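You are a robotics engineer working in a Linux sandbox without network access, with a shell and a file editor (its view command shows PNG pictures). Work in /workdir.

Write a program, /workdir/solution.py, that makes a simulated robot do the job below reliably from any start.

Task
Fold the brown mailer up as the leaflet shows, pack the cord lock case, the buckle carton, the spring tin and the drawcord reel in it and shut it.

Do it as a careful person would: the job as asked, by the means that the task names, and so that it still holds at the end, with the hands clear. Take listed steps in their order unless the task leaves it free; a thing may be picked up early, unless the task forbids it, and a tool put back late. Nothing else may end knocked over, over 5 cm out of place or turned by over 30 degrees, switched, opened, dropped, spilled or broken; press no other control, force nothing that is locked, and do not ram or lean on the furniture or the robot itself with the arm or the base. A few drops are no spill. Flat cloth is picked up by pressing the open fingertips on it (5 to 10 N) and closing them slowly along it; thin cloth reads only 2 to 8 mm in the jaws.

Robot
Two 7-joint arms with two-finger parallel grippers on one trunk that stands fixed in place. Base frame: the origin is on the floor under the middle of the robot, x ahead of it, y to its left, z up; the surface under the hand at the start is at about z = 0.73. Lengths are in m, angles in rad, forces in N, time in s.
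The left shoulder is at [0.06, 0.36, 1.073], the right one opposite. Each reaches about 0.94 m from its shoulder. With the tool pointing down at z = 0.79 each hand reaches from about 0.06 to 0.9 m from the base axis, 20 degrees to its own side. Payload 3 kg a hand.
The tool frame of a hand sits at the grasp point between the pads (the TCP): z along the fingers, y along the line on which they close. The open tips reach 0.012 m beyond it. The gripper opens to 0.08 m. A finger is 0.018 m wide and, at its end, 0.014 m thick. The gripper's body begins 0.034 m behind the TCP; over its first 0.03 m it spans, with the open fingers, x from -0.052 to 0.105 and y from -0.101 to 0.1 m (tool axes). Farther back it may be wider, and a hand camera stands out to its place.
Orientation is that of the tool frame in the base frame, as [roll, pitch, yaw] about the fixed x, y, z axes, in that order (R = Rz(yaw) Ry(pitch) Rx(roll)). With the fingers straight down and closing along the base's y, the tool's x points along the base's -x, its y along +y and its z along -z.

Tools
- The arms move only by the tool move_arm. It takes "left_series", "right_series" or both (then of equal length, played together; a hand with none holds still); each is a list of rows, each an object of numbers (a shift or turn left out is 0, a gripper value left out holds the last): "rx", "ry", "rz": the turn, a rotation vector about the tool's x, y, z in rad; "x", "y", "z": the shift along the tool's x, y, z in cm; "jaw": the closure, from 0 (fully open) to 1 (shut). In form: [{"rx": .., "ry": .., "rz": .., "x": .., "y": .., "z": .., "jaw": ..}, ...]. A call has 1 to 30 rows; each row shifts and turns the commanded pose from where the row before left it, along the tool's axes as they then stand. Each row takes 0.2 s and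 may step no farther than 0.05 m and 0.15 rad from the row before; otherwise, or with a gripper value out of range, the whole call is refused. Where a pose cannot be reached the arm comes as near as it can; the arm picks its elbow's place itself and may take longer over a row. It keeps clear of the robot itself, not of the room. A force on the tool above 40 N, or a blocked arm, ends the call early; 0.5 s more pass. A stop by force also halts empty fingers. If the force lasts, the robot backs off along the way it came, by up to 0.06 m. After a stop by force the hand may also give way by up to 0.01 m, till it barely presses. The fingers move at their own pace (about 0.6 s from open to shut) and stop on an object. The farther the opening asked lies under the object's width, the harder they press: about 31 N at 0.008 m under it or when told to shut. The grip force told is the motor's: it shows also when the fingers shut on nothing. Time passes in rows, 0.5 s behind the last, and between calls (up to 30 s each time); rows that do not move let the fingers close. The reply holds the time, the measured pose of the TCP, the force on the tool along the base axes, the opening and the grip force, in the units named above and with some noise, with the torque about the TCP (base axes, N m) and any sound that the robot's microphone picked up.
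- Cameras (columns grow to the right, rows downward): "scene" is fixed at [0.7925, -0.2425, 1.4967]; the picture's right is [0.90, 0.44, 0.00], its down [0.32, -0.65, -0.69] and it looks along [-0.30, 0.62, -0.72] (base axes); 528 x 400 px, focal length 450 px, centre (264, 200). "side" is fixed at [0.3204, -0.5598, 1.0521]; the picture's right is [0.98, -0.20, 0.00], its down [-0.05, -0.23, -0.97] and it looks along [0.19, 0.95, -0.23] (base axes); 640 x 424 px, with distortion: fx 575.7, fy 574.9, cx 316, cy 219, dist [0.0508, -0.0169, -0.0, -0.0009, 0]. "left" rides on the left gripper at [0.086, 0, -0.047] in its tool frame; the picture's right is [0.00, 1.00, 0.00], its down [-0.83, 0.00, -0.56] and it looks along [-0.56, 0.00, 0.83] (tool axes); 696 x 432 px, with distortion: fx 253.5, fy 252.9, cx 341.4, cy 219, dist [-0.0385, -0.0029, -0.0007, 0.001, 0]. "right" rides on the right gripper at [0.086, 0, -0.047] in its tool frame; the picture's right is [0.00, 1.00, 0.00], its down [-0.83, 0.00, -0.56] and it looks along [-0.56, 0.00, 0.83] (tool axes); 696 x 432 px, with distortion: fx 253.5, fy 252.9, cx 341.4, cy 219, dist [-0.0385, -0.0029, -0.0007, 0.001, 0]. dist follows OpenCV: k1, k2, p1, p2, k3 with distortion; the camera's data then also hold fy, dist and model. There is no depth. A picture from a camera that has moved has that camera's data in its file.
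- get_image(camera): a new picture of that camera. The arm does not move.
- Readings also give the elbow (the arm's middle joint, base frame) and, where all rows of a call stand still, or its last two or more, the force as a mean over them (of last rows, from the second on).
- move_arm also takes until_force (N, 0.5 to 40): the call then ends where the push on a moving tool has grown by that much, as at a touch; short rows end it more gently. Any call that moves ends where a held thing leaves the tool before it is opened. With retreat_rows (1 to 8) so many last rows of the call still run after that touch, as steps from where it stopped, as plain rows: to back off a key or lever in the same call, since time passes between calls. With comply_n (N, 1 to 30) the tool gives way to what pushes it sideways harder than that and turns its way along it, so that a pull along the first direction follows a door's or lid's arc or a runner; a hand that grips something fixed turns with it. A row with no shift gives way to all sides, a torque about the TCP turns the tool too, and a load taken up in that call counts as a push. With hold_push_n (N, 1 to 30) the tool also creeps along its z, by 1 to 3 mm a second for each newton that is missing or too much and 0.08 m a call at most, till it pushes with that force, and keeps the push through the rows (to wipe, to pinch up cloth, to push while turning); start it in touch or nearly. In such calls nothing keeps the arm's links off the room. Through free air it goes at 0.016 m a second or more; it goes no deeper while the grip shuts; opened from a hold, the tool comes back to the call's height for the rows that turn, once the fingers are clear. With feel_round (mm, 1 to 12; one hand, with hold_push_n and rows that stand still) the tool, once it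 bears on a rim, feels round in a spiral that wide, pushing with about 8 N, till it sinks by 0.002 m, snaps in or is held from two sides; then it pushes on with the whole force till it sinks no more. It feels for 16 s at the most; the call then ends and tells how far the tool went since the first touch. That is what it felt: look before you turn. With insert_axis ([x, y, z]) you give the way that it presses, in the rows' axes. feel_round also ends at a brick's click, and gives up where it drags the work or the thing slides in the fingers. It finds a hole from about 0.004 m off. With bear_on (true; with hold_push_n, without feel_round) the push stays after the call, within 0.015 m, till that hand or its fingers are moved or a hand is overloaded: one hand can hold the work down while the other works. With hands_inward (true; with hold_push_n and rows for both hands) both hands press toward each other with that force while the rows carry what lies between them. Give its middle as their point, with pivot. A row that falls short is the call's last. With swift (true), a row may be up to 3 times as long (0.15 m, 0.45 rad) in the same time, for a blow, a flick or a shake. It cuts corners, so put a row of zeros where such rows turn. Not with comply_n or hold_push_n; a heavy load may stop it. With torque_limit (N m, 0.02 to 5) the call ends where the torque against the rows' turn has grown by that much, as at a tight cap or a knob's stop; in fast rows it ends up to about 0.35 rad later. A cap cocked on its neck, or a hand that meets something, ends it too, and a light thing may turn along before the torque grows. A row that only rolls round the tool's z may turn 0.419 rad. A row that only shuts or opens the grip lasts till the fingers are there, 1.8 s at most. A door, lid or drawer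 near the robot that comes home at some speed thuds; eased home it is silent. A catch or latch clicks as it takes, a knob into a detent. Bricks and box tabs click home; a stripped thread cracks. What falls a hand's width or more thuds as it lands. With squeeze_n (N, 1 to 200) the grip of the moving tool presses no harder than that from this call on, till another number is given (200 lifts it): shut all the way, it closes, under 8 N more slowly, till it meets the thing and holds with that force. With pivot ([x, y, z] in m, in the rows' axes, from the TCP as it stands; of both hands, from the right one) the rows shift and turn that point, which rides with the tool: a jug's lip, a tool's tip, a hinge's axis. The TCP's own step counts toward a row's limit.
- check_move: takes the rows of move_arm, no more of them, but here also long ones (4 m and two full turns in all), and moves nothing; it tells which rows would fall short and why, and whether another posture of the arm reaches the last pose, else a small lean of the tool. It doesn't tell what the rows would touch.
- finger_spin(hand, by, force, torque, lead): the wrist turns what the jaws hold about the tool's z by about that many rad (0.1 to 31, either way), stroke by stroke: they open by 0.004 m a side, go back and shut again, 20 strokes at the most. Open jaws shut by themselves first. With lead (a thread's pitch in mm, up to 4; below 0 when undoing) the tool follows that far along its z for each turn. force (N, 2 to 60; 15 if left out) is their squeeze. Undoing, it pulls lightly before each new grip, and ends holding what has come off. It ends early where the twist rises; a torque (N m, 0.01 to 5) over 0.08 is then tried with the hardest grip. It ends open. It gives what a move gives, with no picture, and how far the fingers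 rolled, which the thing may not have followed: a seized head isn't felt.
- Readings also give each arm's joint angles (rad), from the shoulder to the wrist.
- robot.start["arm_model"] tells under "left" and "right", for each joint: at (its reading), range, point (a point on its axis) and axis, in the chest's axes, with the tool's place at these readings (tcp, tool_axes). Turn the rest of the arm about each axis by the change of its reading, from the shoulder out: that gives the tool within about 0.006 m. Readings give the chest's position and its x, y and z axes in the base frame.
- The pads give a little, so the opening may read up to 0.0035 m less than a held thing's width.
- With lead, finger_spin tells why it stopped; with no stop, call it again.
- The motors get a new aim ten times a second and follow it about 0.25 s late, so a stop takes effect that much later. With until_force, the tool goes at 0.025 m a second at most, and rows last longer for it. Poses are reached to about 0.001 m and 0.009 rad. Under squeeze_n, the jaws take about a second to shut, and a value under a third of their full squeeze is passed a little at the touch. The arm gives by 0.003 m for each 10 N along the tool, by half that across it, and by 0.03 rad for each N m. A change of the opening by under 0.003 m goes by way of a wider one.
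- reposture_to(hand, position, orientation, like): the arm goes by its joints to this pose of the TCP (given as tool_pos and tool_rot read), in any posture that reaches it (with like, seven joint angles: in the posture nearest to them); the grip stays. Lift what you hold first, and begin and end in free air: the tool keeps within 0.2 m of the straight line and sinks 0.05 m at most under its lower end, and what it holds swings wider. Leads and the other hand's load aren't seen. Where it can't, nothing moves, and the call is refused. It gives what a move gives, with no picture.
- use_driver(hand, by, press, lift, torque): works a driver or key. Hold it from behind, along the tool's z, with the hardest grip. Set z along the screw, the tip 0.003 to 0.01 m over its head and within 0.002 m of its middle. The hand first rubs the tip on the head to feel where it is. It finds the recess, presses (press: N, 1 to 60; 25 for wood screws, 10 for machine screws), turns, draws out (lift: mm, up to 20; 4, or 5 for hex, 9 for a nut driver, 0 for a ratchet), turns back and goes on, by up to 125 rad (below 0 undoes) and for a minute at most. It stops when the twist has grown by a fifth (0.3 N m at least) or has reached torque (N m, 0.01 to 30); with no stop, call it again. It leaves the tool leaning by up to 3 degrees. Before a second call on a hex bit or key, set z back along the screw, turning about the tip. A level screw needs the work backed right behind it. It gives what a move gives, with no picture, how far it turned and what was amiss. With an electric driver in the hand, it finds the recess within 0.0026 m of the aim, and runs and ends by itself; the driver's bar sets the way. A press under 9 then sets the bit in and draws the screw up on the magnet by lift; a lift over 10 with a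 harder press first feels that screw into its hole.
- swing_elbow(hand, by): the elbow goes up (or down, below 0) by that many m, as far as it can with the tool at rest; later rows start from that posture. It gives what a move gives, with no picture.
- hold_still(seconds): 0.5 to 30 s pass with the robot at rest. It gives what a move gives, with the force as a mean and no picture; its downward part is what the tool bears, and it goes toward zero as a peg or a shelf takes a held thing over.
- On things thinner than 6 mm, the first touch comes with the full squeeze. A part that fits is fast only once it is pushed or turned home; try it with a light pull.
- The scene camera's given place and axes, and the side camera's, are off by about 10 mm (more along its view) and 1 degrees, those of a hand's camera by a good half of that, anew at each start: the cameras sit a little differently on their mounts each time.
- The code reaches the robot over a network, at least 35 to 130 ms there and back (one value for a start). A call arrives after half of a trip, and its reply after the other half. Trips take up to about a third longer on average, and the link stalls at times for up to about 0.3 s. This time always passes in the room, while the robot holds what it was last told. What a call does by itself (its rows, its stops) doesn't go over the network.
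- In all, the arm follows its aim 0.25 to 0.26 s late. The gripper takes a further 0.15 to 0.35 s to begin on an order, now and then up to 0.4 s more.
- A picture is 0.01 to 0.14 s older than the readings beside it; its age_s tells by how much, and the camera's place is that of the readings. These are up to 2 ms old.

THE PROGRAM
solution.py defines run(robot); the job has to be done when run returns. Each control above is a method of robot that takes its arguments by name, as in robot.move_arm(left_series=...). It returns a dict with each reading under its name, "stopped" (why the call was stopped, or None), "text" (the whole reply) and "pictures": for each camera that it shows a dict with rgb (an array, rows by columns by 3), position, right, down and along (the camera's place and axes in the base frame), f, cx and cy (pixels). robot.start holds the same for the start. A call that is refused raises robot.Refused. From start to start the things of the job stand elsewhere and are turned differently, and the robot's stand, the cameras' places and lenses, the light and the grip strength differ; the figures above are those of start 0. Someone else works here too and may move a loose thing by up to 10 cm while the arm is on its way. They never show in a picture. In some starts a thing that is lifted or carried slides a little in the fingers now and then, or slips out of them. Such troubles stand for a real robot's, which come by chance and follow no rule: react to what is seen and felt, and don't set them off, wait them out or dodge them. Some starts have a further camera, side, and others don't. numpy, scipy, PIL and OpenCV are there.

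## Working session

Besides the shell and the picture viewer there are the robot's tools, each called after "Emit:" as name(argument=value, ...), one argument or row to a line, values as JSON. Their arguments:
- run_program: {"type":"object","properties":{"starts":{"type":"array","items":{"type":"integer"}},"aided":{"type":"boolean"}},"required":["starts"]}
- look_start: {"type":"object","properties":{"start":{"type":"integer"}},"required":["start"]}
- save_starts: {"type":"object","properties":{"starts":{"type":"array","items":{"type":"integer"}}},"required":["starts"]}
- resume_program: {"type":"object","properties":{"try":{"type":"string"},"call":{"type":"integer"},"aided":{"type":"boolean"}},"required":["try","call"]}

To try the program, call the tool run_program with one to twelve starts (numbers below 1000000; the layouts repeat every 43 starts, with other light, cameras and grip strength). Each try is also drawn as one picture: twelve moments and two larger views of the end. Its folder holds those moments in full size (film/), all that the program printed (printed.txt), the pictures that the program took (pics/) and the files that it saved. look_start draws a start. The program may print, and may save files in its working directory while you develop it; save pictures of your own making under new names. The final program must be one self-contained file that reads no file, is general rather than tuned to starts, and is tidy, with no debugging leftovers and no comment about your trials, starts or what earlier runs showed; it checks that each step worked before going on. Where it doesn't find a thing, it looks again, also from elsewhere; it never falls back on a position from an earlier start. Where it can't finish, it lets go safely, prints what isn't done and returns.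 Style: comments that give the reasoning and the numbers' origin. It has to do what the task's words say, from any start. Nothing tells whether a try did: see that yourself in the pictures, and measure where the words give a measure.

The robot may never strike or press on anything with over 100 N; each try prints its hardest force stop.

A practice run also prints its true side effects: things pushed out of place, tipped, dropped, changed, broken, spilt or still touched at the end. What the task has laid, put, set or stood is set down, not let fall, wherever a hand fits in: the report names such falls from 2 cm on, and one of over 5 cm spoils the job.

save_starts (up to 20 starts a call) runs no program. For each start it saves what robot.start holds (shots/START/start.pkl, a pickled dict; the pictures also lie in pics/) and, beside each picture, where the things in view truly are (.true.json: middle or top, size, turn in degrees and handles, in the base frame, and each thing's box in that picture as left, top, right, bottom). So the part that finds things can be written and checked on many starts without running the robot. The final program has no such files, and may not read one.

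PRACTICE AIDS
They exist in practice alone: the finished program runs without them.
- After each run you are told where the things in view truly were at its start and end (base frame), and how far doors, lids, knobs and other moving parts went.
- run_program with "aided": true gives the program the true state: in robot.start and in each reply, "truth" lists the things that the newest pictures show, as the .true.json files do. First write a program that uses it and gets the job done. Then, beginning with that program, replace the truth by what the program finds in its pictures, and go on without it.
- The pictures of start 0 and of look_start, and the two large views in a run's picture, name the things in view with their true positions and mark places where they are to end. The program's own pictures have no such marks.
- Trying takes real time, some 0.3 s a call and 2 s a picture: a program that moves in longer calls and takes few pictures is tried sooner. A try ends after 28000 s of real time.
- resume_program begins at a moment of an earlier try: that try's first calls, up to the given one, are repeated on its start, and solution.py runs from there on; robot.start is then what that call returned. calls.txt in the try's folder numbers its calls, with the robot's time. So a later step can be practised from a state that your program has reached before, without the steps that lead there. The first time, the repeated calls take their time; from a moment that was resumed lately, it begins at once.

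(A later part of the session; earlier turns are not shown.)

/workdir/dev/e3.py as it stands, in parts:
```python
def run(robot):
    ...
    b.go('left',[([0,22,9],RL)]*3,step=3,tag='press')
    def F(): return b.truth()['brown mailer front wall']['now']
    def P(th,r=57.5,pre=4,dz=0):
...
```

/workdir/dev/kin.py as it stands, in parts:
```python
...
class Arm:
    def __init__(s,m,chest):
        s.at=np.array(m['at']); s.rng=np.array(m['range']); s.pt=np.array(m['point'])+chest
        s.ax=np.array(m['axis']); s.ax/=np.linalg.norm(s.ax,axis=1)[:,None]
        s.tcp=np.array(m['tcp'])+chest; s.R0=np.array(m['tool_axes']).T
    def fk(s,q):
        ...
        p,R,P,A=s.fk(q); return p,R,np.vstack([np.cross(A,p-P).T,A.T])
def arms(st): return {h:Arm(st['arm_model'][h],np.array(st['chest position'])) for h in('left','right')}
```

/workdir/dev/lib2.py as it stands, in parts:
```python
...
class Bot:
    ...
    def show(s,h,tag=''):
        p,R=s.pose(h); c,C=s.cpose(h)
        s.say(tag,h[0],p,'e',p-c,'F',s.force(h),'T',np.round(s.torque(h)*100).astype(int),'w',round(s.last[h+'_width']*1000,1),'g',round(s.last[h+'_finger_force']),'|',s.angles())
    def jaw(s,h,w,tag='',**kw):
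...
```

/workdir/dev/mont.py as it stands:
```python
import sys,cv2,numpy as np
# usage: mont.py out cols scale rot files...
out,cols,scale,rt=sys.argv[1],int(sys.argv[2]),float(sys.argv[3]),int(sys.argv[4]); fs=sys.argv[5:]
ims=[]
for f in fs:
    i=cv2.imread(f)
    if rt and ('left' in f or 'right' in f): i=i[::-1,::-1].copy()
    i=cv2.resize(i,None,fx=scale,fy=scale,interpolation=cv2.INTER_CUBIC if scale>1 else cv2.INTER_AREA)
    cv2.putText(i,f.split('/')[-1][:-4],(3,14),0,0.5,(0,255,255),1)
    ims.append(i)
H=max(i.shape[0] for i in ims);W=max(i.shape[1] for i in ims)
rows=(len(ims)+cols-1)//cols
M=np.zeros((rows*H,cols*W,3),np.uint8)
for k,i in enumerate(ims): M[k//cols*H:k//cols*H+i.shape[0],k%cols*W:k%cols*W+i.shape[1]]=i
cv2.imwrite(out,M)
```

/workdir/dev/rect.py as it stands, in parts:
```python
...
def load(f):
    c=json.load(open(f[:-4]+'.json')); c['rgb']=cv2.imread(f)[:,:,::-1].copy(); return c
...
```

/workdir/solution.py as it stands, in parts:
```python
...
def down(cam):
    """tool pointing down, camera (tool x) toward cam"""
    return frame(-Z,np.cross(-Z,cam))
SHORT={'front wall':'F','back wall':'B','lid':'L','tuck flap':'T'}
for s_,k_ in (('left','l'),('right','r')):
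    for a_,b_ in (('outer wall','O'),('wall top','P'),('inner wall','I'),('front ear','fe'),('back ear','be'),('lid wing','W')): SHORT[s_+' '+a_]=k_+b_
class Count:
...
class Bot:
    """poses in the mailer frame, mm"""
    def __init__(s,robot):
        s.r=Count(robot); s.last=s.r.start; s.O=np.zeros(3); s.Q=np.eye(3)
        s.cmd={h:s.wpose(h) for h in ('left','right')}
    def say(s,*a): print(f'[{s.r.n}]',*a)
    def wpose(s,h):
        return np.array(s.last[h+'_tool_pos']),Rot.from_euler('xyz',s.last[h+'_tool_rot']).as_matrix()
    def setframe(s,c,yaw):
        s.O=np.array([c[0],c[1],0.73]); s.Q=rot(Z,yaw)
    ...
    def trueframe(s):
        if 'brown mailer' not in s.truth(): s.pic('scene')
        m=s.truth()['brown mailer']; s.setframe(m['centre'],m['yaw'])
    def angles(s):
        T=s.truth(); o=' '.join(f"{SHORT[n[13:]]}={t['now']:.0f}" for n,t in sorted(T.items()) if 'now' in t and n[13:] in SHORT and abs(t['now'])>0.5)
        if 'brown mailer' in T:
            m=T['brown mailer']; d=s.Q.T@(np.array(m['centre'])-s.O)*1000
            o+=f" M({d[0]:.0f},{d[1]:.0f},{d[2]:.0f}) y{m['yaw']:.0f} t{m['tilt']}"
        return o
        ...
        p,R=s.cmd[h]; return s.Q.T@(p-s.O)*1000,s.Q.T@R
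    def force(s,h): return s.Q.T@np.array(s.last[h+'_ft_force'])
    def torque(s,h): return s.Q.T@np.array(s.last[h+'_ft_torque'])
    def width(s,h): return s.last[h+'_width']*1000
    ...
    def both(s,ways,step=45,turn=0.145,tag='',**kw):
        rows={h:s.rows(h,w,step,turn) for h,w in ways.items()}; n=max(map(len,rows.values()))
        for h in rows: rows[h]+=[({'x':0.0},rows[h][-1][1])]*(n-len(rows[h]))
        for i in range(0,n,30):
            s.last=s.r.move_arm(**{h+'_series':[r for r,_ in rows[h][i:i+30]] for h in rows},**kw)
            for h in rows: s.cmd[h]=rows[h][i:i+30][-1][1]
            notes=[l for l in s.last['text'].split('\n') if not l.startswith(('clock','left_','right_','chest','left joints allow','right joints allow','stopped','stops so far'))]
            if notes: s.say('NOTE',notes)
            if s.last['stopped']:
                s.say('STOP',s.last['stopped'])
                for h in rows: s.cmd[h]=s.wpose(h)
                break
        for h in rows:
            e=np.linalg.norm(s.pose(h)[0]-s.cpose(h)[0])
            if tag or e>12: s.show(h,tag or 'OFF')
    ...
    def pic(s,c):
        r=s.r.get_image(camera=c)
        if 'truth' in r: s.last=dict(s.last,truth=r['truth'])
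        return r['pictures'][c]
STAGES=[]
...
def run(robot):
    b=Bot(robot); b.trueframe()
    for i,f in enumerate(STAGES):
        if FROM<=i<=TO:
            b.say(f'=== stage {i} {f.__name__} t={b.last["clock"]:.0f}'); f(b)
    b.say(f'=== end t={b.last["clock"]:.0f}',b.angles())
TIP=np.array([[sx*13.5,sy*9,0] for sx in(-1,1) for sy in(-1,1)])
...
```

```bash
cd /workdir/dev; cat > lib4.py <<'E'
import numpy as np, cv2, time
from scipy.spatial.transform import Rotation as Rot
np.set_printoptions(precision=1,suppress=True,linewidth=160)
FROM=0
TO=99
def unit(v):
    v=np.asarray(v,float); return v/np.linalg.norm(v)
def frame(z,y):
    z=unit(z); y=np.asarray(y,float); y=unit(y-z*(y@z)); return np.column_stack([np.cross(y,z),y,z])
def rot(axis,deg):
    return Rot.from_rotvec(unit(axis)*np.radians(deg)).as_matrix()
def V(*a): return np.array(a,float)
sin=lambda d:np.sin(np.radians(d)); cos=lambda d:np.cos(np.radians(d))
X,Y,Z=np.eye(3)
def down(cam):
    """tool pointing down, camera (tool x) toward cam"""
    return frame(-Z,np.cross(-Z,cam))
def upright(R):
    """R turned the shortest way till the tool points down"""
    a=np.cross(R[:,2],-Z); n=np.linalg.norm(a)
    return R if n<1e-6 else rot(a,np.degrees(np.arctan2(n,-R[2,2])))@R
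def between(a,b,step,turn):
    (p,R),(q,Q)=a[:2],b[:2]; rv=Rot.from_matrix(R.T@Q).as_rotvec()
    n=max(1,int(np.ceil(np.linalg.norm(q-p)/step-1e-6)),int(np.ceil(np.linalg.norm(rv)/turn-1e-6)))
    return [(p+(q-p)*i/n,R@Rot.from_rotvec(rv*i/n).as_matrix()) for i in range(1,n+1)]
OTHER={'left':'right','right':'left'}
TABLE=730.
# hand as balls in the tool frame: x, y, z, radius
HAND=np.array([(0,0,-8,22),(0,-45,-12,22),(0,45,-12,22)]+[(0,y,z,r) for y in(-78,-40,0,40,78) for z,r in((-54,26),(-78,31))]
              +[(94,0,-59,22),(60,0,-78,12),(-40,0,-60,22),(0,-68,-122,30),(0,90,-100,20),(0,0,-125,48),(0,0,-170,50),(0,0,-215,55),(0,0,-250,50)],float)
class Arm:
    """one arm's kinematics, for many postures at once; mm, base frame"""
    def __init__(s,m,chest,axes):
        C=np.array(axes).T; place=lambda p:(np.array(p)@C.T+chest)*1000
        s.at=np.array(m['at']); s.lo,s.hi=np.array(m['range']).T; s.pt=place(m['point']); s.tcp=place(m['tcp'])
        s.ax=np.array([unit(C@a) for a in m['axis']]); s.R0=Rot.from_matrix(C@np.array(m['tool_axes']).T).as_matrix()
        s.K=np.array([np.cross(np.eye(3),a) for a in s.ax]); s.KK=s.K@s.K
    def fk(s,q):
        d=(q-s.at)[:,:,None,None]; r=np.eye(3)+np.sin(d)*s.K+(1-np.cos(d))*s.KK
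        R=np.broadcast_to(np.eye(3),(len(q),3,3)); t=np.zeros((len(q),3)); P=[]; A=[]
        for i in range(7):
            P.append(R@s.pt[i]+t); A.append(R@s.ax[i]); R=R@r[:,i]; t=P[-1]-R@s.pt[i]
        return R@s.tcp+t,R@s.R0,np.stack(P,1),np.stack(A,1)
    def solve(s,q,p,R,rounds=4):
        for k in range(rounds+1):
            pp,RR,P,A=s.fk(q); e=np.hstack([(p-pp)/1000,Rot.from_matrix(R@RR.transpose(0,2,1)).as_rotvec()])
            if k==rounds or np.abs(e).max()<2e-4: break
            Jt=np.concatenate([np.cross(A,(pp[:,None]-P)/1000),A],2)
            d=(Jt@np.linalg.solve(Jt.transpose(0,2,1)@Jt+4e-4*np.eye(6),e[:,:,None]))[:,:,0]
            q=np.clip(q+d/np.maximum(1,np.abs(d).max(1,keepdims=True)/0.5),s.lo,s.hi)
        return q,np.linalg.norm(e[:,:3],axis=1)*1000+np.linalg.norm(e[:,3:],axis=1)*100
    def postures(s,p,R):
        d=p-s.pt[0]; az=np.arctan2(d[1],d[0])*s.ax[0][2]
        q=np.array([[az+a,0.3,-0.8*a,2.0,0,0.8,w] for a in np.arange(-1.6,1.7,0.4) for w in(-2.9,-0.8,1.3)])
        q,e=s.solve(np.clip(q,s.lo,s.hi),p,R,25); keep=[]
        for x in q[e<0.5]:
            if all(np.abs(x-y).max()>0.15 for y in keep): keep.append(x)
        return np.array(keep).reshape(-1,7)
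    def balls(s,q):
        p,R,P,A=s.fk(q); sh,el,wr=P[:,1],P[:,3],P[:,5]; fa=A[:,4]*np.sign(np.sum(A[:,4]*(wr-el),1))[:,None]
        c=[sh,(sh+P[:,2])/2,P[:,2],el+45*A[:,3],el-45*A[:,3],wr-280*fa,wr-200*fa]+[wr-t*fa+k*A[:,5] for t in(0,100) for k in(-55,55)]+[wr]
        r=[75,70,65,65,65,65,60,55,55,45,45,60]
        return np.concatenate([np.stack(c,1),p[:,None]+HAND[:,:3]@R.transpose(0,2,1)],1),np.r_[r,HAND[:,3]]
def gap(a,b):
    """least distance between two sets of balls, for each posture of a"""
    (c,r),(d,t)=a,b; d=d.reshape(-1,3); t=np.tile(t,len(d)//len(t))
    return (np.sqrt(np.maximum(0,(c**2).sum(2)[:,:,None]+(d**2).sum(1)-2*c@d.T))-r[:,None]-t).min((1,2))
SHORT={'front wall':'F','back wall':'B','lid':'L','tuck flap':'T'}
for s_,k_ in (('left','l'),('right','r')):
    for a_,b_ in (('outer wall','O'),('wall top','P'),('inner wall','I'),('front ear','fe'),('back ear','be'),('lid wing','W')): SHORT[s_+' '+a_]=k_+b_
class Count:
    def __init__(s,robot): s._r=robot; s.n=0; s.Refused=robot.Refused; s.start=robot.start
    def __getattr__(s,name):
        def call(**kw):
            s.n+=1; return getattr(s._r,name)(**kw)
        return call
class Trouble(Exception): pass
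class Bot:
    """poses in the mailer frame, mm"""
    def __init__(s,robot):
        s.r=Count(robot); s.last=st=s.r.start; s.O=V(0,0,TABLE); s.Q=np.eye(3)
        if 'arm_model' not in st:
            import pickle; st=pickle.load(open('/workdir/shots/0/start.pkl','rb'))
        s.arm={h:Arm(st['arm_model'][h],st['chest position'],st['chest axes']) for h in OTHER}
        s.cmd={h:s.wpose(h) for h in OTHER}; s.high=180
    def say(s,*a): print(f'[{s.r.n}]',*a)
    def q(s,h): return np.array([s.last[h+'_joint angles']])
    def wpose(s,h):
        return np.array(s.last[h+'_tool_pos'])*1000,Rot.from_euler('xyz',s.last[h+'_tool_rot']).as_matrix()
    def setframe(s,c,yaw):
        s.O=V(c[0],c[1],TABLE); s.Q=rot(Z,yaw)
    def truth(s):
        t=s.last.get('truth') or []; t=t['things'] if isinstance(t,dict) else t
        return {x['name']:x for x in t}
    def ang(s,k):
        return {SHORT[n[13:]]:t['now'] for n,t in s.truth().items() if 'now' in t and n[13:] in SHORT}.get(k)
    def trueframe(s):
        if 'brown mailer' not in s.truth(): s.pic('scene')
        m=s.truth()['brown mailer']; s.setframe(np.array(m['centre'])*1000,m['yaw'])
    def angles(s):
        T=s.truth(); o=' '.join(f"{SHORT[n[13:]]}={t['now']:.0f}" for n,t in sorted(T.items()) if 'now' in t and n[13:] in SHORT and abs(t['now'])>0.5)
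        if 'brown mailer' in T:
            m=T['brown mailer']; d=s.Q.T@(np.array(m['centre'])*1000-s.O)
            o+=f" M({d[0]:.0f},{d[1]:.0f},{d[2]:.0f}) y{m['yaw']:.0f} t{m['tilt']}"
        return o
    def W(s,p,R,*_): return s.O+s.Q@np.asarray(p,float), s.Q@R
    def M(s,p,R): return s.Q.T@(p-s.O),s.Q.T@R
    def pose(s,h): return s.M(*s.wpose(h))
    def cpose(s,h): return s.M(*s.cmd[h])
    def force(s,h): return s.Q.T@np.array(s.last[h+'_ft_force'])
    def torque(s,h): return s.Q.T@np.array(s.last[h+'_ft_torque'])
    def width(s,h): return s.last[h+'_width']*1000
    def rows(s,h,way,step,turn):
        out=[]; at=s.cmd[h]
        for w in way:
            for to in between(at,s.W(*w),step,turn):
                row=dict(zip(('x','y','z','rx','ry','rz'),map(float,np.r_[at[1].T@(to[0]-at[0])/10,Rot.from_matrix(at[1].T@to[1]).as_rotvec()])))
                if len(w)>2 and w[2] is not None: row['jaw']=float(min(1,max(0,1-w[2]/80)))
                out.append((row,to)); at=to
        return out
    def go(s,h,way,step=45,turn=0.145,tag='',**kw):
        s.both({h:way},step,turn,tag,**kw); return s.last
    def both(s,ways,step=45,turn=0.145,tag='',**kw):
        rows={h:s.rows(h,w,step,turn) for h,w in ways.items()}; n=max(map(len,rows.values()))
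        for h in rows: rows[h]+=[({'x':0.0},rows[h][-1][1])]*(n-len(rows[h]))
        for i in range(0,n,30):
            s.last=s.r.move_arm(**{h+'_series':[r for r,_ in rows[h][i:i+30]] for h in rows},**kw)
            for h in rows: s.cmd[h]=rows[h][i:i+30][-1][1]
            notes=[l for l in s.last['text'].split('\n') if l and not l.startswith(('clock','left_','right_','chest','left joints allow','right joints allow','stopped','stops so far'))]
            if notes: s.say('NOTE',notes)
            if s.last['stopped']:
                s.say('STOP',s.last['stopped'][:90])
                for h in rows: s.cmd[h]=s.wpose(h)
                if 'until_force' not in kw:
                    for h in OTHER: s.show(h,'stop')
                    raise Trouble('stopped')
                break
        for h in rows:
            e=np.linalg.norm(s.pose(h)[0]-s.cpose(h)[0])
            if tag or e>14: s.show(h,tag or 'OFF')
            if e>14: raise Trouble(f'{h} is off, q={np.round(s.q(h),2).tolist()}')
    def show(s,h,tag=''):
        p,R=s.pose(h); c,C=s.cpose(h)
        s.say(tag,h[0],np.round(p).astype(int),'e',p-c,'F',s.force(h),'T',np.round(s.torque(h)*100).astype(int),'w',round(s.width(h),1),'|',s.angles())
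    def jaw(s,h,w,tag='',**kw):
        s.go(h,[(*s.cpose(h),w)],tag=tag,**kw)
    def shift(s,h,*ds,w=None,**kw):
        p,R=s.cpose(h); way=[]
        for d in ds: p=p+d; way.append((p,R,w))
        s.go(h,way,**kw)
    def wait(s,t): s.last=s.r.hold_still(seconds=t)
    def pic(s,c):
        r=s.r.get_image(camera=c)
        if 'truth' in r: s.last=dict(s.last,truth=r['truth'])
        return r['pictures'][c]
    # ---- postures
    def over(s,w): return V(w[0][0],w[0][1],max(s.high,w[0][2])),upright(w[1])
    def follow(s,h,way,q=None):
        """postures along `way` for each way of standing at its first pose, and what each costs"""
        arm=s.arm[h]; at=s.W(*way[0]); q=arm.postures(*at) if q is None else q
        if not len(q): return np.zeros((0,1,7)),np.zeros(0)
        Q=[q]; cost=np.zeros(len(q)); jump=cost.copy()
        for w in way[1:]:
            for at in between(at,s.W(*w),60,0.25):
                q,e=arm.solve(q,*at); cost=np.maximum(cost,np.where(e>1,100+e,0)); jump=np.maximum(jump,np.abs(q-Q[-1]).max(1)); Q.append(q)
        Q=np.stack(Q,1); room=np.minimum(Q-arm.lo,arm.hi-Q).min(1)
        elbow=arm.fk(Q.reshape(-1,7))[2][:,3].reshape(len(Q),-1,3)
        cost+=(np.maximum(0,0.25-room)**2).sum(1)*200+np.maximum(0,jump-0.45)*20+np.maximum(0,1330-elbow[:,:,2].min(1))/60
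        return Q,cost
    def clear(s,h,Q,other):
        n,m,_=Q.shape; return gap(s.arm[h].balls(Q.reshape(-1,7)),other).reshape(n,m).min(1)
    def plan(s,h,way,others=None):
        way=[s.over(way[0])]+list(way); Q,cost=s.follow(h,way)
        if not len(Q): return None,1e9,0
        o=OTHER[h]; others=s.arm[o].balls(s.q(o)) if others is None else others
        g=s.clear(h,Q,others); cost=cost+np.maximum(0,40-g)**2/200+np.abs(Q[:,0]-s.q(h)).max(1)*0.2
        k=np.argmin(cost); return Q[k],cost[k],g[k]
    def rise(s,h):
        p,R=s.cpose(h)
        if p[2]<s.high-1: s.go(h,[(V(p[0],p[1],s.high),R)])
    def swing(s,h,w,q):
        s.rise(h); p,R=s.W(*w)
        s.last=s.r.reposture_to(hand=h,position=(p/1000).tolist(),orientation=Rot.from_matrix(R).as_euler('xyz').tolist(),like=q.tolist())
        s.cmd[h]=(p,R)
        if s.last['stopped']: s.say('STOP',s.last['stopped']); raise Trouble('reposture')
        if np.abs(s.q(h)[0]-q).max()>0.1: s.say('posture differs',s.q(h)[0],q)
    def approach(s,h,way,w=None,others=None):
        Q,cost,g=s.plan(h,way,others); s.say('plan',h,f'cost {cost:.1f} gap {g:.0f}',None if Q is None else Q[0])
        if cost>100: raise Trouble('no posture')
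        s.swing(h,s.over(way[0]),Q[0]); s.go(h,[(*way[0][:2],w)])
    def park(s,h):
        w=s.M(V(400,400 if h=='left' else -300,TABLE+300),down(-X)); Q,cost,g=s.plan(h,[w]); s.swing(h,w,Q[0])
STAGES=[]
def stage(f): STAGES.append(f); return f
def run(robot):
    b=Bot(robot); b.trueframe()
    try:
        for i,f in enumerate(STAGES):
            if FROM<=i<=TO:
                b.say(f'=== stage {i} {f.__name__} t={b.last["clock"]:.0f}'); f(b)
    except Trouble as e: b.say('TROUBLE',e); b.pic('side')
    b.say(f'=== end t={b.last["clock"]:.0f}',b.angles())
E
cat > p1.py <<'E'
TIP=np.array([[sx*13.5,sy*9,0] for sx in(-1,1) for sy in(-1,1)])
@stage
def front(b):
    RL=rot(Y,-35)@frame(-Z,Y)
    R0=frame(-Z,-X); x0=35
    def wr(psi,rho,lam,e,z0):
        Q=rot(X,lam)@rot(Y,rho)@rot(Z,psi)
        c=TIP@Q.T; lift=z0-c[:,2].min()
        return V(x0,e-c[:,1].max(),lift)+Q@Z*12.2,Q@R0
    ps=-8
    def tip(t,r=48): return wr(0,0,25,-55.5-r*cos(t)-1.5*sin(t),r*sin(t)-7.6)
    wig=[wr(*a) for a in ((ps,5,3,-109.5,0),(ps,11,5,-109,0),(0,11,6,-109,0),(8,11,7,-108.5,0),(8,8,15,-107.5,0),(8,4,24,-105,0),(4,0,25,-102,3))]
    b.approach('right',[wr(ps,0,2,-122,20)]+wig+[tip(60),tip(105)],0)
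    b.approach('left',[(V(-25,70,50),RL),(V(-25,70,10),RL)],80)
    for k in range(4):
        b.trueframe()
        b.go('left',[([-25,70,23],RL)],step=15)
        b.go('left',[([-25,70,10],RL)]*2,step=4,tag='hold')
        b.go('right',[wr(ps,0,2,-122,20),wr(ps,0,2,-121,10),wr(ps,0,2,-120,4)])
        b.go('right',[wr(ps,0,2,-120,0)]*2+[wr(ps,0,2,-109.5,0)],step=2,tag='in')
        b.go('right',wig,step=1.5,turn=0.035,tag='wriggle')
        if b.ang('F')>8: break
        b.go('right',[wr(ps,0,2,-122,20)],step=5)
    b.go('right',[tip(t) for t in range(20,106,5)]+[tip(105)]*2,step=6,tag='105')
    b.wait(3)
    b.go('right',[tip(t) for t in range(105,25,-15)],step=15,tag='free')
    b.shift('right',V(0,-30,0)); b.park('right'); b.rise('left')
def pin(t,r=48,x=-35):
    Q=rot(X,90-t); return V(x,-55.5,1.5)+Q@Z*r,Q@frame(-Z,Y)
@stage
def carry(b):
    b.trueframe(); lo=max(62,int(b.ang('F')))
    O,Q=b.O,b.Q; b.setframe((410,120),-90); goal=[b.W(*w) for w in [(pin(64)[0]+70*Z,pin(64)[1]),pin(64),pin(75)]]; b.O,b.Q=O,Q
    b.approach('left',[pin(lo,90),pin(lo),pin(125),pin(64),(pin(64)[0]+70*Z,pin(64)[1])]+[b.M(*w) for w in goal],40)
    b.go('left',[pin(lo)],step=10)
    b.jaw('left',0,tag='pinch')
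    b.go('left',[pin(t) for t in range(lo,126,7)]+[pin(125)]*2,tag='125')
    b.wait(12)
    b.go('left',[pin(t) for t in range(120,63,-7)],tag='64')
    b.shift('left',V(0,0,70),step=15,tag='up')
    p,R=b.cpose('left'); b.setframe((410,120),-90)
    b.go('left',[(p,R)],step=20,turn=0.1,tag='over')
    b.go('left',[pin(64)],step=12); b.go('left',[pin(t) for t in (70,75)],tag='down')
    b.jaw('left',30,tag='open')
    b.go('left',[pin(75,100)],tag='free')
@stage
def back(b):
    b.trueframe()
    RH=down(X); x0=55
    def peg(y,z,lam):
        """front lower edge of the shut fingertips at y,z; top leaning back by lam"""
        Q=rot(X,-lam); return V(x0,y,z)+Q@V(0,9,12.2),Q@down(-Y)
    def arc(t,d,over,lam):
        """card point at distance d from the back crease lies `over` up the finger's face"""
        e=V(0,55.5+d*cos(t),d*sin(t))-over*V(0,sin(lam),cos(lam)); return peg(e[1],e[2],lam)
    b.rise('left')
    b.approach('right',[([185,0,30],RH),([185,0,8],RH)],80)
    b.approach('left',[peg(285,30,25),peg(270,0,25),arc(10,214,10,35),arc(45,213,12,35),arc(90,175,0,35),arc(138,80,0,35)],0)
    b.go('right',[([185,0,8],RH)]*2,step=5,tag='hold')
    b.go('left',[peg(282,8,25)])
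    b.go('left',[peg(280,0,25)]*2,step=3,tag='table')
    b.go('left',[peg(270,0,25)],step=2,tag='in')
    b.go('left',[arc(t,214,min(3*t,10),25+t) for t in range(1,11)],step=4,tag='10')
    b.go('left',[arc(t,213,12,35) for t in range(12,46,3)],step=15,tag='45')
    b.go('left',[arc(t,d,0,35) for t,d in ((48,200),(55,190),(62,180),(70,175),(80,175),(90,175))],step=15,tag='90')
    b.pic('side')
    b.go('left',[arc(t,d,0,35) for t,d in ((100,172),(110,160),(118,120),(124,90))],step=15,tag='124')
    b.go('left',[arc(t,80,0,35) for t in (128,132)],step=6,tag='132')
    b.go('left',[arc(t,80,0,35) for t in (135,138)],step=6,tag='138')
    b.pic('side')
    b.wait(15)
    b.go('left',[arc(t,d,0,35) for t,d in ((124,90),(118,120),(110,160),(100,175),(90,180),(80,180),(68,180))],step=20,tag='free')
    b.high=300
    b.shift('left',V(0,30,30)); b.rise('left'); b.rise('right')
    b.pic('side')
E
cat > mk4.sh <<'E'
#!/bin/bash
# mk4.sh FROM TO files...
cd /workdir/dev; F=$1; T=$2; shift; shift; cat lib4.py "$@" | sed "s/^FROM=0/FROM=$F/; s/^TO=99/TO=$T/" > ../solution.py
python3 -m py_compile ../solution.py
E
cat > mock.py <<'E'
"""kinematics-only stand-in for the robot: mock.py start [x y yaw]"""
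import sys,pickle,json,glob,time,numpy as np
from scipy.spatial.transform import Rotation as Rot
g={}; exec(open('/workdir/solution.py').read(),g)
class Mock:
    class Refused(Exception): pass
    def __init__(s,n,pose=None):
        s.st=pickle.load(open(f'/workdir/shots/{n}/start.pkl','rb')); T={}
        for f in glob.glob(f'/workdir/shots/{n}/pics/*.true.json'):
            t=json.load(open(f)); t=t['things'] if isinstance(t,dict) else t
            for x in t: T[x['name']]=x
        if pose: T['brown mailer'].update(centre=[pose[0],pose[1],.731],yaw=pose[2])
        T['brown mailer front wall']=dict(name='brown mailer front wall',now=60)
        s.T=T; s.arm={h:g['Arm'](s.st['arm_model'][h],s.st['chest position'],s.st['chest axes']) for h in('left','right')}
        s.q={h:np.array([s.st[h+'_joint angles']]) for h in s.arm}; s.w={h:.08 for h in s.arm}; s.t=0; s.cmd={h:[x[0] for x in s.arm[h].fk(s.q[h])[:2]] for h in s.arm}
        s.start=dict(s.st,**s.reply()); s.ming=(1e9,0); s.n=0; s.log=[]
    def reply(s):
        r=dict(stopped=None,text='',clock=s.t,truth=list(s.T.values()))
        for h,a in s.arm.items():
            p,R,_,_=a.fk(s.q[h]); r.update({h+'_tool_pos':p[0]/1000,h+'_tool_rot':Rot.from_matrix(R[0]).as_euler('xyz'),h+'_ft_force':[0,0,0],h+'_ft_torque':[0,0,0],h+'_width':s.w[h],h+'_finger_force':0,h+'_joint angles':s.q[h][0]})
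        return r
    def check(s):
        d=g['gap'](s.arm['left'].balls(s.q['left']),s.arm['right'].balls(s.q['right']))[0]; s.ming=min(s.ming,(d,s.n)); s.log.append((s.n,d,s.q['left'][0],s.q['right'][0],dict(s.w)))
    def move_arm(s,left_series=None,right_series=None,**kw):
        s.n+=1; S={h:x for h,x in(('left',left_series),('right',right_series)) if x}
        for i in range(max(map(len,S.values()))):
            for h,x in S.items():
                row=x[i]; p,R=s.cmd[h]; d=np.array([row.get(c,0) for c in'xyz'])*10; rv=[row.get('r'+c,0) for c in'xyz']
                assert np.linalg.norm(d)<=50 and np.linalg.norm(rv)<=.15
                s.cmd[h]=p+R@d,R@Rot.from_rotvec(rv).as_matrix(); s.q[h],_=s.arm[h].solve(s.q[h],*s.cmd[h],10)
                if 'jaw' in row: s.w[h]=.08*(1-row['jaw'])
            s.t+=.2; s.check()
        s.t+=.6; return s.reply()
    def reposture_to(s,hand,position,orientation,like):
        s.n+=1; s.cmd[hand]=np.array(position)*1000,Rot.from_euler('xyz',orientation).as_matrix(); q0=s.q[hand]; q1,_=s.arm[hand].solve(np.array([like]),*s.cmd[hand],10)
        for u in np.linspace(0,1,12): s.q[hand]=q0+(q1-q0)*u; s.check()
        s.t+=3; return s.reply()
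    def hold_still(s,seconds): s.n+=1; s.t+=seconds; return s.reply()
    def get_image(s,camera): s.n+=1; return dict(s.reply(),pictures={camera:s.st['pictures'].get(camera)})
if __name__=='__main__':
    m=Mock(int(sys.argv[1]),[float(x) for x in sys.argv[2:]]); t=time.time(); g['run'](m); print('least gap',m.ming,'cpu',time.time()-t)
E
chmod +x mk4.sh; ./mk4.sh 0 9 p1.py; for s in 0 10; do python3 mock.py $s | grep -E "plan|===|TROUBLE|gap|OFF"; done
```

```text
[0] === stage 0 front t=0
[0] plan right cost 1.4 gap 257 [ 0.8  0.1  0.2  2.4 -0.   0.6  0.7]
[2] plan left cost 2.2 gap 58 [-0.6  0.1  0.9  2.5 -0.1  0.6 -0.7]
[17] === stage 1 carry t=39
[17] plan left cost 6.5 gap 251 [ 1.4 -0.3 -0.7  2.8 -0.3  0.6 -0.2]
[30] === stage 2 back t=71
[31] plan right cost 1.4 gap 39 [ 0.5  0.3  0.1  2.1 -0.1  0.7 -1.4]
[33] plan left cost 15.6 gap -7 [ 0.2  0.6  0.1  1.6 -0.1  0.9  0.7]
[53] === end t=123 F=60 M(0,0,1) y-64 t0
least gap (np.float64(-48.60805832134925), 34) cpu 2.564220666885376
[0] === stage 0 front t=0
[0] plan right cost 1.1 gap 157 [ 0.9  0.   0.2  2.5 -0.   0.6  1.1]
[2] plan left cost 1.5 gap 49 [-1.  -0.5  1.6  2.5  0.8  0.8 -1.5]
[17] === stage 1 carry t=39
[17] plan left cost 14.7 gap 215 [-0.3 -0.8  1.2  2.9  1.   1.  -1.3]
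[30] === stage 2 back t=70
[31] plan right cost 0.7 gap 114 [ 0.5  0.   0.2  2.5 -0.   0.6 -1.1]
[33] plan left cost 15.1 gap -7 [ 0.5  0.6 -0.2  1.7  0.1  0.9  0.5]
[53] === end t=122 F=60 M(0,0,1) y-79 t0
least gap (np.float64(-8.848792014902003), 45) cpu 2.2494542598724365
```

```bash
cd /workdir; python3 - <<'E'
import json,glob,numpy as np
for s in range(43):
    T={}
    for f in glob.glob(f'shots/{s}/pics/*.true.json'):
        t=json.load(open(f)); t=t['things'] if isinstance(t,dict) else t
        for x in t: T[x['name']]=x
    m=T['brown mailer']
    o=f"{s:2d} M({m['centre'][0]:.2f},{m['centre'][1]:.2f}) {m['yaw']:4.0f}"
    L=[]
    for n,x in T.items():
        if n.startswith('brown mailer') or n in('cord lock case','buckle carton','spring tin','drawcord reel'): continue
        if 'centre' in x and 'size' in x: L.append((-x['centre'][1],f" {n[:14]}({x['centre'][0]:.2f},{x['centre'][1]:.2f} d{max(x['size'][:2])*1000:.0f} h{(x['foot_top_z'][1]-.73)*1000:.0f})"))
    print(o+''.join(t for _,t in sorted(L)[:3]))
E
```

```text
 0 M(0.45,0.13)  -64 liner ring(0.47,-0.17 d100 h40)
 1 M(0.41,0.12)  -76
 2 M(0.51,0.03) -126
 3 M(0.57,0.22)  127 liner ring(0.47,-0.12 d100 h40)
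 4 M(0.50,0.12) -157
 5 M(0.42,0.11)  -68 liner ring(0.42,-0.17 d100 h40)
 6 M(0.45,0.23) -178
 7 M(0.45,0.14) -129
 8 M(0.42,0.18) -114
 9 M(0.50,0.14)  -46
10 M(0.39,0.12)  -79
11 M(0.59,0.10)  160
12 M(0.37,0.16)  -92
13 M(0.48,0.07)  -59 liner ring(0.53,-0.27 d100 h40)
14 M(0.45,0.04) -105
15 M(0.56,0.17)   37
16 M(0.46,0.11)  151
17 M(0.53,0.08)  -78
18 M(0.33,0.07)  -91
19 M(0.56,0.14) -144
20 M(0.46,0.17) -118 liner ring(0.42,-0.17 d100 h40)
21 M(0.50,0.20) -149
22 M(0.48,0.08) -106
23 M(0.49,0.13)  -97
24 M(0.43,0.02) -117 mailer leaflet(0.83,0.07 d420 h265)
25 M(0.58,0.19) -145 liner ring(0.53,-0.17 d100 h40)
26 M(0.43,0.15)  -72
27 M(0.46,0.13) -147 mailer leaflet(0.79,0.13 d420 h265)
28 M(0.50,0.13)  -98 liner ring(0.53,-0.27 d100 h40)
29 M(0.57,0.08) -153 liner ring(0.53,-0.27 d100 h40)
30 M(0.46,0.08)  -53
31 M(0.48,0.17) -109
32 M(0.49,0.03)  -87
33 M(0.57,0.13)  -99 liner ring(0.53,-0.17 d100 h40)
34 M(0.55,0.15)  -81
35 M(0.53,0.05) -159
36 M(0.59,0.10) -178
37 M(0.55,0.13)  -69
38 M(0.54,0.15)  162 liner ring(0.53,-0.21 d100 h40)
39 M(0.43,0.14)  -32
40 M(0.44,0.08)  142
41 M(0.46,0.12)  144
42 M(0.49,0.06) -160 mailer leaflet(0.85,0.11 d420 h265)
```

```bash
cd /workdir; python3 dev/mont.py /tmp/m.png 3 0.62 1 $(for s in 1 2 3 4 6 9 11 12 15 18 25 36; do echo shots/$s/pics/000_right.png; done)
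```

```text
(no output)
```

View /tmp/m.png

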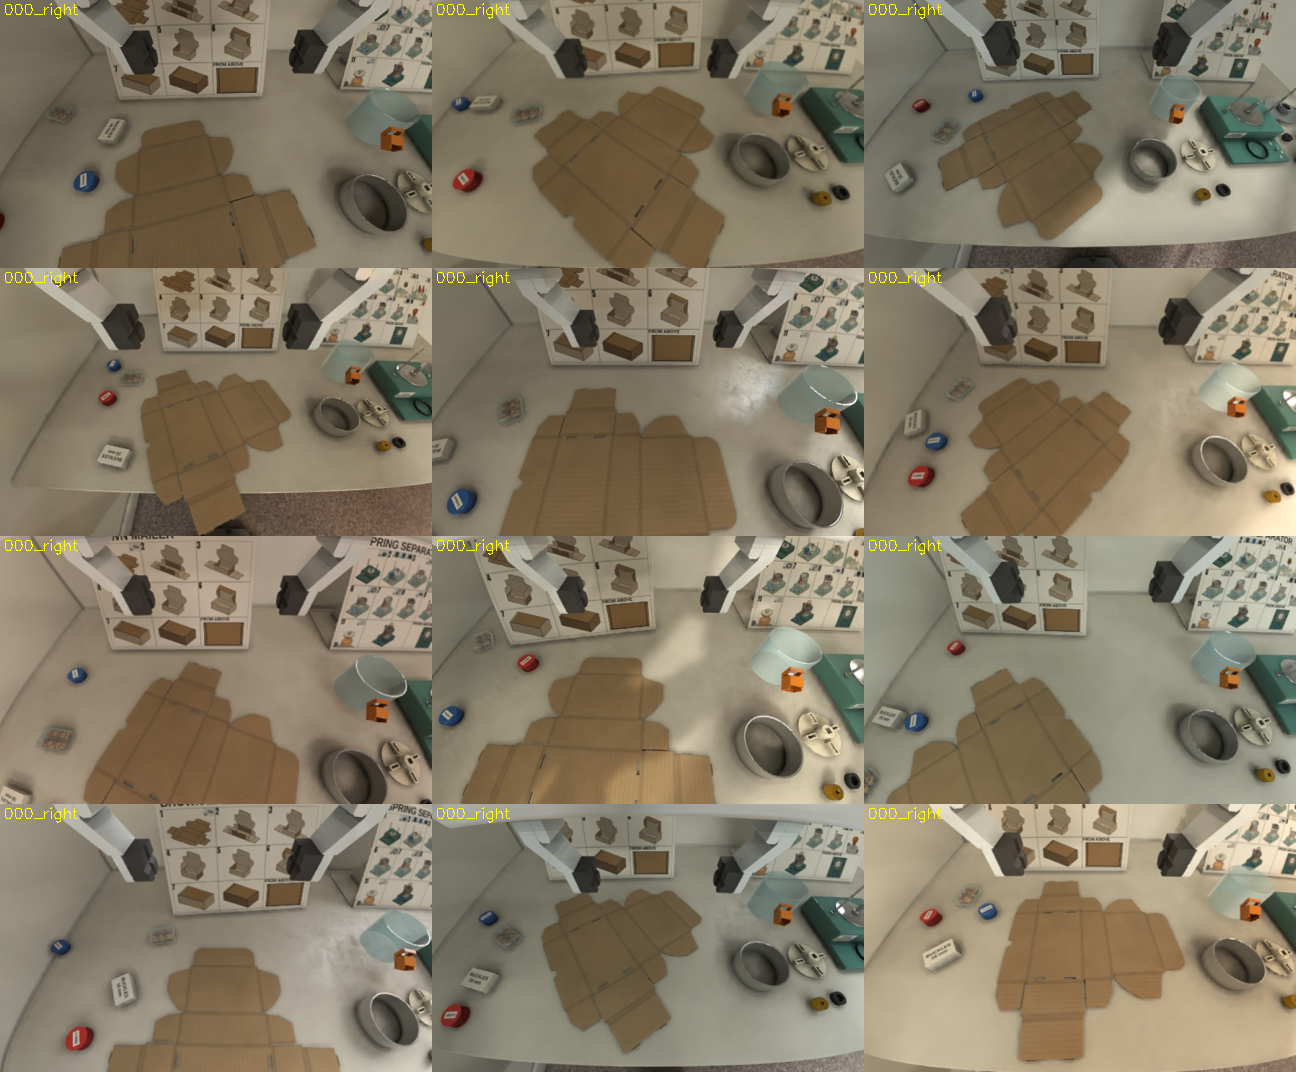

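```bash
cd /workdir/dev; python3 - <<'E'
s=open('p1.py').read()
s=s.replace("def peg(y,z,lam):","def peg(y,z,lam,x0=55):").replace("return peg(e[1],e[2],lam)","return peg(e[1],e[2],lam,np.interp(t,[50,110],[55,0]))")
open('p1.py','w').write(s)
E
./mk4.sh 2 9 p1.py; python3 mock.py 0 .41 .12 -90| grep -E "plan|===|TROUBLE|gap|OFF"; ./mk4.sh 0 9 p1.py
```

```text
[0] === stage 2 back t=0
[0] plan right cost 0.7 gap 375 [ 0.7  0.   0.   2.5 -0.   0.6 -0.9]
[2] plan left cost 354.0 gap 16 [ 0.8  0.7 -0.5  1.5  0.4  1.   0.2]
[2] TROUBLE no posture
[3] === end t=4 F=60 M(0,0,1) y-90 t0
least gap (np.float64(287.51390205689614), 1) cpu 0.2079298496246338
```

Emit:
run_program(
  starts=[0,10],
  aided=true,
)

```text
start 0: the program ran to its end; ended at 79 s after 34 calls; force stops 0; side effects: none; picture: runs/029_start0/film.png
truly, at the start (base frame, m): brown mailer middle [0.448, 0.131, 0.731], turned -64.0 degrees; cord lock case middle [0.448, 0.426, 0.741], turned 75.0 degrees; brown mailer inside top [0.451, 0.133, 0.733], turned -64.0 degrees; buckle carton middle [0.6, 0.409, 0.74], turned -19.0 degrees; spring tin middle [0.742, 0.546, 0.74], turned 11.0 degrees; drawcord reel middle [0.36, 0.527, 0.74], turned 147.0 degrees; brown mailer right outer wall middle [0.501, 0.021, 0.731], turned to -0.0 degrees (shut 90.0, open 0.0); brown mailer right wall top middle [0.515, -0.008, 0.731], turned to 0.0 degrees (shut 90.0, open 0.0); brown mailer right front ear middle [0.422, -0.008, 0.731], turned to -0.0 degrees (shut 90.0, open 0.0); brown mailer right back ear middle [0.572, 0.065, 0.731], turned to 0.0 degrees (shut 90.0, open 0.0); brown mailer right inner wall middle [0.529, -0.037, 0.731], turned to 0.0 degrees (shut 90.0, open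 0.0); brown mailer front wall middle [0.372, 0.095, 0.731], turned to 0.0 degrees (shut 90.0, open 0.0); brown mailer back wall middle [0.524, 0.168, 0.731], turned to -0.0 degrees (shut 90.0, open 0.0); brown mailer right lid wing middle [0.644, 0.112, 0.731], turned to 0.0 degrees (shut 90.0, open 0.0); brown mailer lid middle [0.598, 0.204, 0.731], turned to -0.0 degrees (shut 90.0, open 0.0); liner ring middle [0.475, -0.165, 0.75], turned -90.0 degrees
truly, at the end (base frame, m): brown mailer middle [0.41, 0.121, 0.732], turned -90.0 degrees; cord lock case middle [0.448, 0.426, 0.741], turned 75.0 degrees; brown mailer inside top [0.414, 0.121, 0.733], turned -90.0 degrees; buckle carton middle [0.6, 0.409, 0.74], turned -19.0 degrees; spring tin middle [0.742, 0.546, 0.74], turned 11.0 degrees; drawcord reel middle [0.36, 0.527, 0.74], turned 147.0 degrees; brown mailer right inner wall middle [0.409, -0.065, 0.732], turned to -0.0 degrees (shut 90.0, open 0.0); brown mailer right wall top middle [0.409, -0.033, 0.732], turned to -0.0 degrees (shut 90.0, open 0.0); brown mailer right outer wall middle [0.409, -0.001, 0.732], turned to 0.2 degrees (shut 90.0, open 0.0); brown mailer right front ear middle [0.346, 0.007, 0.758], turned to -0.0 degrees (shut 90.0, open 0.0); brown mailer right back ear middle [0.493, 0.007, 0.732], turned to 0.1 degrees (shut 90.0, open 0.0); liner ring middle [0.475, -0.165, 0.75], turned -90.0 degrees; brown mailer front wall middle [0.346, 0.122, 0.759], turned to 73.5 degrees (shut 90.0, open 0.0); brown mailer left front ear middle [0.346, 0.236, 0.758], turned to 0.0 degrees (shut 90.0, open 0.0); brown mailer right lid wing middle [0.578, 0.018, 0.732], turned to 0.2 degrees (shut 90.0, open 0.0); brown mailer back wall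 middle [0.494, 0.121, 0.732], turned to -0.1 degrees (shut 90.0, open 0.0)
truly, parts that move: brown mailer right outer wall turns from 90 (shut) to 0 (open) degrees: -0 at the start, -0 to 0.2 on the way, 0.2 at the end; brown mailer right wall top turns from 90 (shut) to 0 (open) degrees: 0 at the start, 0 to 0 on the way, -0 at the end; brown mailer right front ear turns from 90 (shut) to 0 (open) degrees: -0 at the start, -0 to -0 on the way, -0 at the end; brown mailer right back ear turns from 90 (shut) to 0 (open) degrees: 0 at the start, 0 to 0.1 on the way, 0.1 at the end; brown mailer right inner wall turns from 90 (shut) to 0 (open) degrees: 0 at the start, 0 to 0 on the way, -0 at the end; brown mailer front wall turns from 90 (shut) to 0 (open) degrees: 0 at the start, 0 to 124.5 on the way, 73.5 at the end; brown mailer back wall turns from 90 (shut) to 0 (open) degrees: -0 at the start, -0.1 to 0.4 on the way, -0.1 at the end; brown mailer right lid wing turns from 90 (shut) to 0 (open) degrees: 0 at the start, 0 to 0.2 on the way, 0.2 at the end
[0] === stage 0 front t=0
[0] plan right cost 1.4 gap 257 [ 0.8  0.1  0.2  2.4 -0.   0.6  0.7]
[2] plan left cost 2.2 gap 59 [-0.6  0.1  0.9  2.5 -0.1  0.6 -0.7]
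[6] hold l [-25  70  18] e [0.2 0.3 7.8] F [ 2.2 -0.2 23.1] T [-16   9   4] w 79.7 |  M(-1,0,1) y-64 t0
[8] in r [  35 -124   13] e [-0.4 -3.1  0.3] F [-2.8 -6.   1.4] T [-4  5 10] w 0.0 |  M(-1,0,1) y-64 t0
[10] wriggle r [  37 -121   16] e [ 2.1 -5.3 -2.3] F [  1.7 -11.1  -1.8] T [-7  0 -8] w 0.0 | F=11 M(-0,2,2) y-63 t0
[11] 105 r [ 37 -60  54] e [ 1.5 -1.8 -0. ] F [-0.9 -3.4  1.3] T [-2  3  5] w 0.0 | F=99 M(0,3,1) y-63 t0
[13] free r [  36 -113   31] e [ 1.  -1.5 -0.2] F [0.8 0.8 1.4] T [-2  1  3] w 0.0 | F=55 M(0,3,1) y-63 t0
[17] === stage 1 carry t=38
[17] plan left cost 6.3 gap 250 [ 1.4 -0.3 -0.7  2.8 -0.3  0.6 -0.2]
[21] pinch l [-35 -78  44] e [0.1 0.5 0.2] F [-0.3  0.9  1.5] T [15 -1  1] w 2.8 | F=61 M(-0,1,2) y-63 t0
[22] 125 l [-34 -28  42] e [0.6 0.3 1.2] F [ 0.7 -0.   3.3] T [ 6 12 -3] w 2.8 | F=124 M(0,0,1) y-63 t0
[24] 64 l [-35 -78  46] e [ 0.3 -1.4  1.4] F [-2.6 -2.8  9.2] T [  9 -24 -11] w 2.8 | F=64 M(-1,-0,2) y-63 t0
[25] up l [-35 -77 114] e [-0.3 -0.6 -0.2] F [-0.   0.1  0.5] T [-4  3  0] w 2.8 | F=52 M(-2,-1,58) y-63 t12
[26] over l [-35 -78 114] e [ 0.3 -1.4 -1. ] F [ 0.8 -0.5 -1. ] T [-8 -3  0] w 2.8 | F=52 M(-1,-2,57) y-90 t13
[28] down l [-35 -69  49] e [-0.4 -1.2  1.3] F [-0.6 -1.4  4.9] T [  3 -14  -1] w 2.8 | F=75 M(-1,0,2) y-90 t0
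[29] open l [-36 -68  47] e [-1.1 -0.1 -0.9] F [ 0.2  0.2 -0.7] T [-1  1  2] w 29.8 | F=74 M(-1,0,2) y-90 t0
[30] free l [-34 -82  96] e [ 0.6 -0.2 -2.1] F [ 1.   0.1 -0.2] T [ 0  0 -3] w 29.8 | F=74 M(-1,0,2) y-90 t0
[30] === stage 2 back t=74
[31] plan right cost 0.6 gap 60 [ 0.7  0.   0.   2.5 -0.   0.6 -0.9]
[33] plan left cost 355.6 gap 13 [ 0.8  0.7 -0.5  1.5  0.4  1.   0.2]
[33] TROUBLE no posture
[34] === end t=79 F=74 M(0,0,2) y-90 t0

start 10: the program ran to its end; ended at 47 s after 19 calls; force stops 0; side effects: none; picture: runs/029_start10/film.png
truly, at the start (base frame, m): brown mailer middle [0.393, 0.119, 0.731], turned -79.0 degrees; cord lock case middle [0.58, 0.456, 0.741], turned 24.0 degrees; brown mailer inside top [0.397, 0.12, 0.733], turned -79.0 degrees; buckle carton middle [0.49, 0.357, 0.74], turned -107.0 degrees; spring tin middle [0.628, 0.312, 0.74], turned 75.0 degrees; drawcord reel middle [0.435, 0.455, 0.74], turned -148.0 degrees; brown mailer right lid wing middle [0.578, 0.05, 0.731], turned to 0.0 degrees (shut 90.0, open 0.0); brown mailer right back ear middle [0.496, 0.023, 0.731], turned to 0.0 degrees (shut 90.0, open 0.0); brown mailer lid middle [0.557, 0.151, 0.731], turned to -0.0 degrees (shut 90.0, open 0.0); brown mailer back wall middle [0.476, 0.135, 0.731], turned to -0.0 degrees (shut 90.0, open 0.0); brown mailer tuck flap middle [0.635, 0.167, 0.731], turned to -0.0 degrees (shut 90.0, open 0.0); brown mailer right outer wall middle [0.416, -0.001, 0.731], turned to -0.0 degrees (shut 90.0, open 0.0); brown mailer right wall top middle [0.423, -0.033, 0.731], turned to 0.0 degrees (shut 90.0, open 0.0); brown mailer right inner wall middle [0.429, -0.064, 0.731], turned to 0.0 degrees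 (shut 90.0, open 0.0); brown mailer left inner wall middle [0.356, 0.302, 0.731], turned to 0.0 degrees (shut 90.0, open 0.0); brown mailer left wall top middle [0.362, 0.271, 0.731], turned to 0.0 degrees (shut 90.0, open 0.0)
truly, at the end (base frame, m): brown mailer middle [0.395, 0.119, 0.732], turned -78.0 degrees; cord lock case middle [0.58, 0.456, 0.741], turned 24.0 degrees; brown mailer inside top [0.399, 0.12, 0.733], turned -78.0 degrees; buckle carton middle [0.49, 0.357, 0.74], turned -107.0 degrees; spring tin middle [0.628, 0.312, 0.74], turned 75.0 degrees; drawcord reel middle [0.435, 0.455, 0.74], turned -148.0 degrees; brown mailer front wall middle [0.325, 0.104, 0.755], turned to 54.9 degrees (shut 90.0, open 0.0); brown mailer left front ear middle [0.301, 0.216, 0.754], turned to 0.0 degrees (shut 90.0, open 0.0); brown mailer right front ear middle [0.349, -0.008, 0.754], turned to -0.0 degrees (shut 90.0, open 0.0); brown mailer left outer wall middle [0.37, 0.239, 0.732], turned to 0.0 degrees (shut 90.0, open 0.0); brown mailer left wall top middle [0.363, 0.27, 0.732], turned to -0.0 degrees (shut 90.0, open 0.0); brown mailer left inner wall middle [0.356, 0.301, 0.732], turned to -0.0 degrees (shut 90.0, open 0.0); brown mailer back wall middle [0.478, 0.137, 0.732], turned to -0.0 degrees (shut 90.0, open 0.0); brown mailer right outer wall middle [0.421, -0.001, 0.732], turned to 0.0 degrees (shut 90.0, open 0.0); brown mailer left back ear middle [0.453, 0.248, 0.732], turned to 0.0 degrees (shut 90.0, open 0.0); brown mailer right wall top middle [0.428, -0.032, 0.732], turned to -0.0 degrees (shut 90.0, open 0.0)
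truly, parts that move: brown mailer right lid wing turns from 90 (shut) to 0 (open) degrees: 0 at the start, 0 to 0.1 on the way, 0.1 at the end; brown mailer right back ear turns from 90 (shut) to 0 (open) degrees: 0 at the start, 0 to 0.1 on the way, 0.1 at the end; brown mailer lid turns from 90 (shut) to 0 (open) degrees: -0 at the start, -0 to -0 on the way, 0 at the end; brown mailer back wall turns from 90 (shut) to 0 (open) degrees: -0 at the start, -0 to 0.2 on the way, -0 at the end; brown mailer tuck flap turns from 90 (shut) to 0 (open) degrees: -0 at the start, -0 to -0 on the way, -0 at the end; brown mailer right outer wall turns from 90 (shut) to 0 (open) degrees: -0 at the start, -0 to -0 on the way, 0 at the end; brown mailer right wall top turns from 90 (shut) to 0 (open) degrees: 0 at the start, 0 to 0 on the way, -0 at the end; brown mailer right inner wall turns from 90 (shut) to 0 (open) degrees: 0 at the start, 0 to 0 on the way, 0 at the end
[0] === stage 0 front t=0
[0] plan right cost 1.1 gap 157 [ 0.9  0.   0.2  2.5 -0.   0.6  1.1]
[1] posture differs [ 0.8  0.   0.3  2.5 -0.   0.6  1.1] [ 0.9  0.   0.2  2.5 -0.   0.6  1.1]
[2] plan left cost 1.5 gap 47 [-1.  -0.5  1.6  2.5  0.8  0.8 -1.5]
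[6] hold l [-25  70  18] e [-0.4 -0.1  7.6] F [-0.3 -3.1 25.9] T [ 5 13 -9] w 79.9 |  M(0,0,1) y-79 t0
[8] in r [  34 -124   13] e [-0.6 -3.1  0.4] F [ 1.8 -5.3  0.4] T [-4  1  8] w 0.0 |  M(0,0,1) y-79 t0
[10] wriggle r [  36 -121   18] e [ 0.9 -5.  -0.5] F [ 2.1 -9.9 -1.5] T [-10  -5 -11] w 0.0 | F=12 M(1,3,2) y-78 t0
[11] 105 r [ 35 -60  55] e [ 0.2 -1.9  1.2] F [ 0.2 -4.3  1.4] T [3 1 5] w 0.0 | F=98 M(1,3,1) y-78 t0
[13] free r [  35 -112   32] e [-0.1 -1.3  0.4] F [-0.6  0.   0.2] T [ 3  0 -2] w 0.0 | F=55 M(1,3,1) y-78 t0
[17] === stage 1 carry t=40
[17] plan left cost 17.7 gap 250 [ 1.4 -0.5 -0.8  2.9 -0.5  0.6 -0.2]
[18] STOP stopped (left hand): the arm was blocked; the commanded pose is now the measured one
[18] TROUBLE reposture
[19] === end t=47 F=55 M(0,0,2) y-78 t0
```

```bash
cd /workdir; ls runs/029_start10/film runs/029_start10/pics; python3 dev/mont.py /tmp/m.png 2 0.9 0 $(ls runs/029_start10/film/* | tail -3) $(ls runs/029_start10/pics/*side.png | tail -1)
```

```text
runs/029_start10/film:
00_0s.png
01_7s.png
02_7s.png
03_13s.png
04_22s.png
05_27s.png
06_27s.png
07_32s.png
08_39s.png
09_47s.png
10_47s.png
11_47s.png

runs/029_start10/pics:
000_left.json
000_left.png
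000_right.json
000_right.png
000_scene.json
000_scene.png
000_side.json
000_side.png
026_side.json
026_side.png
```

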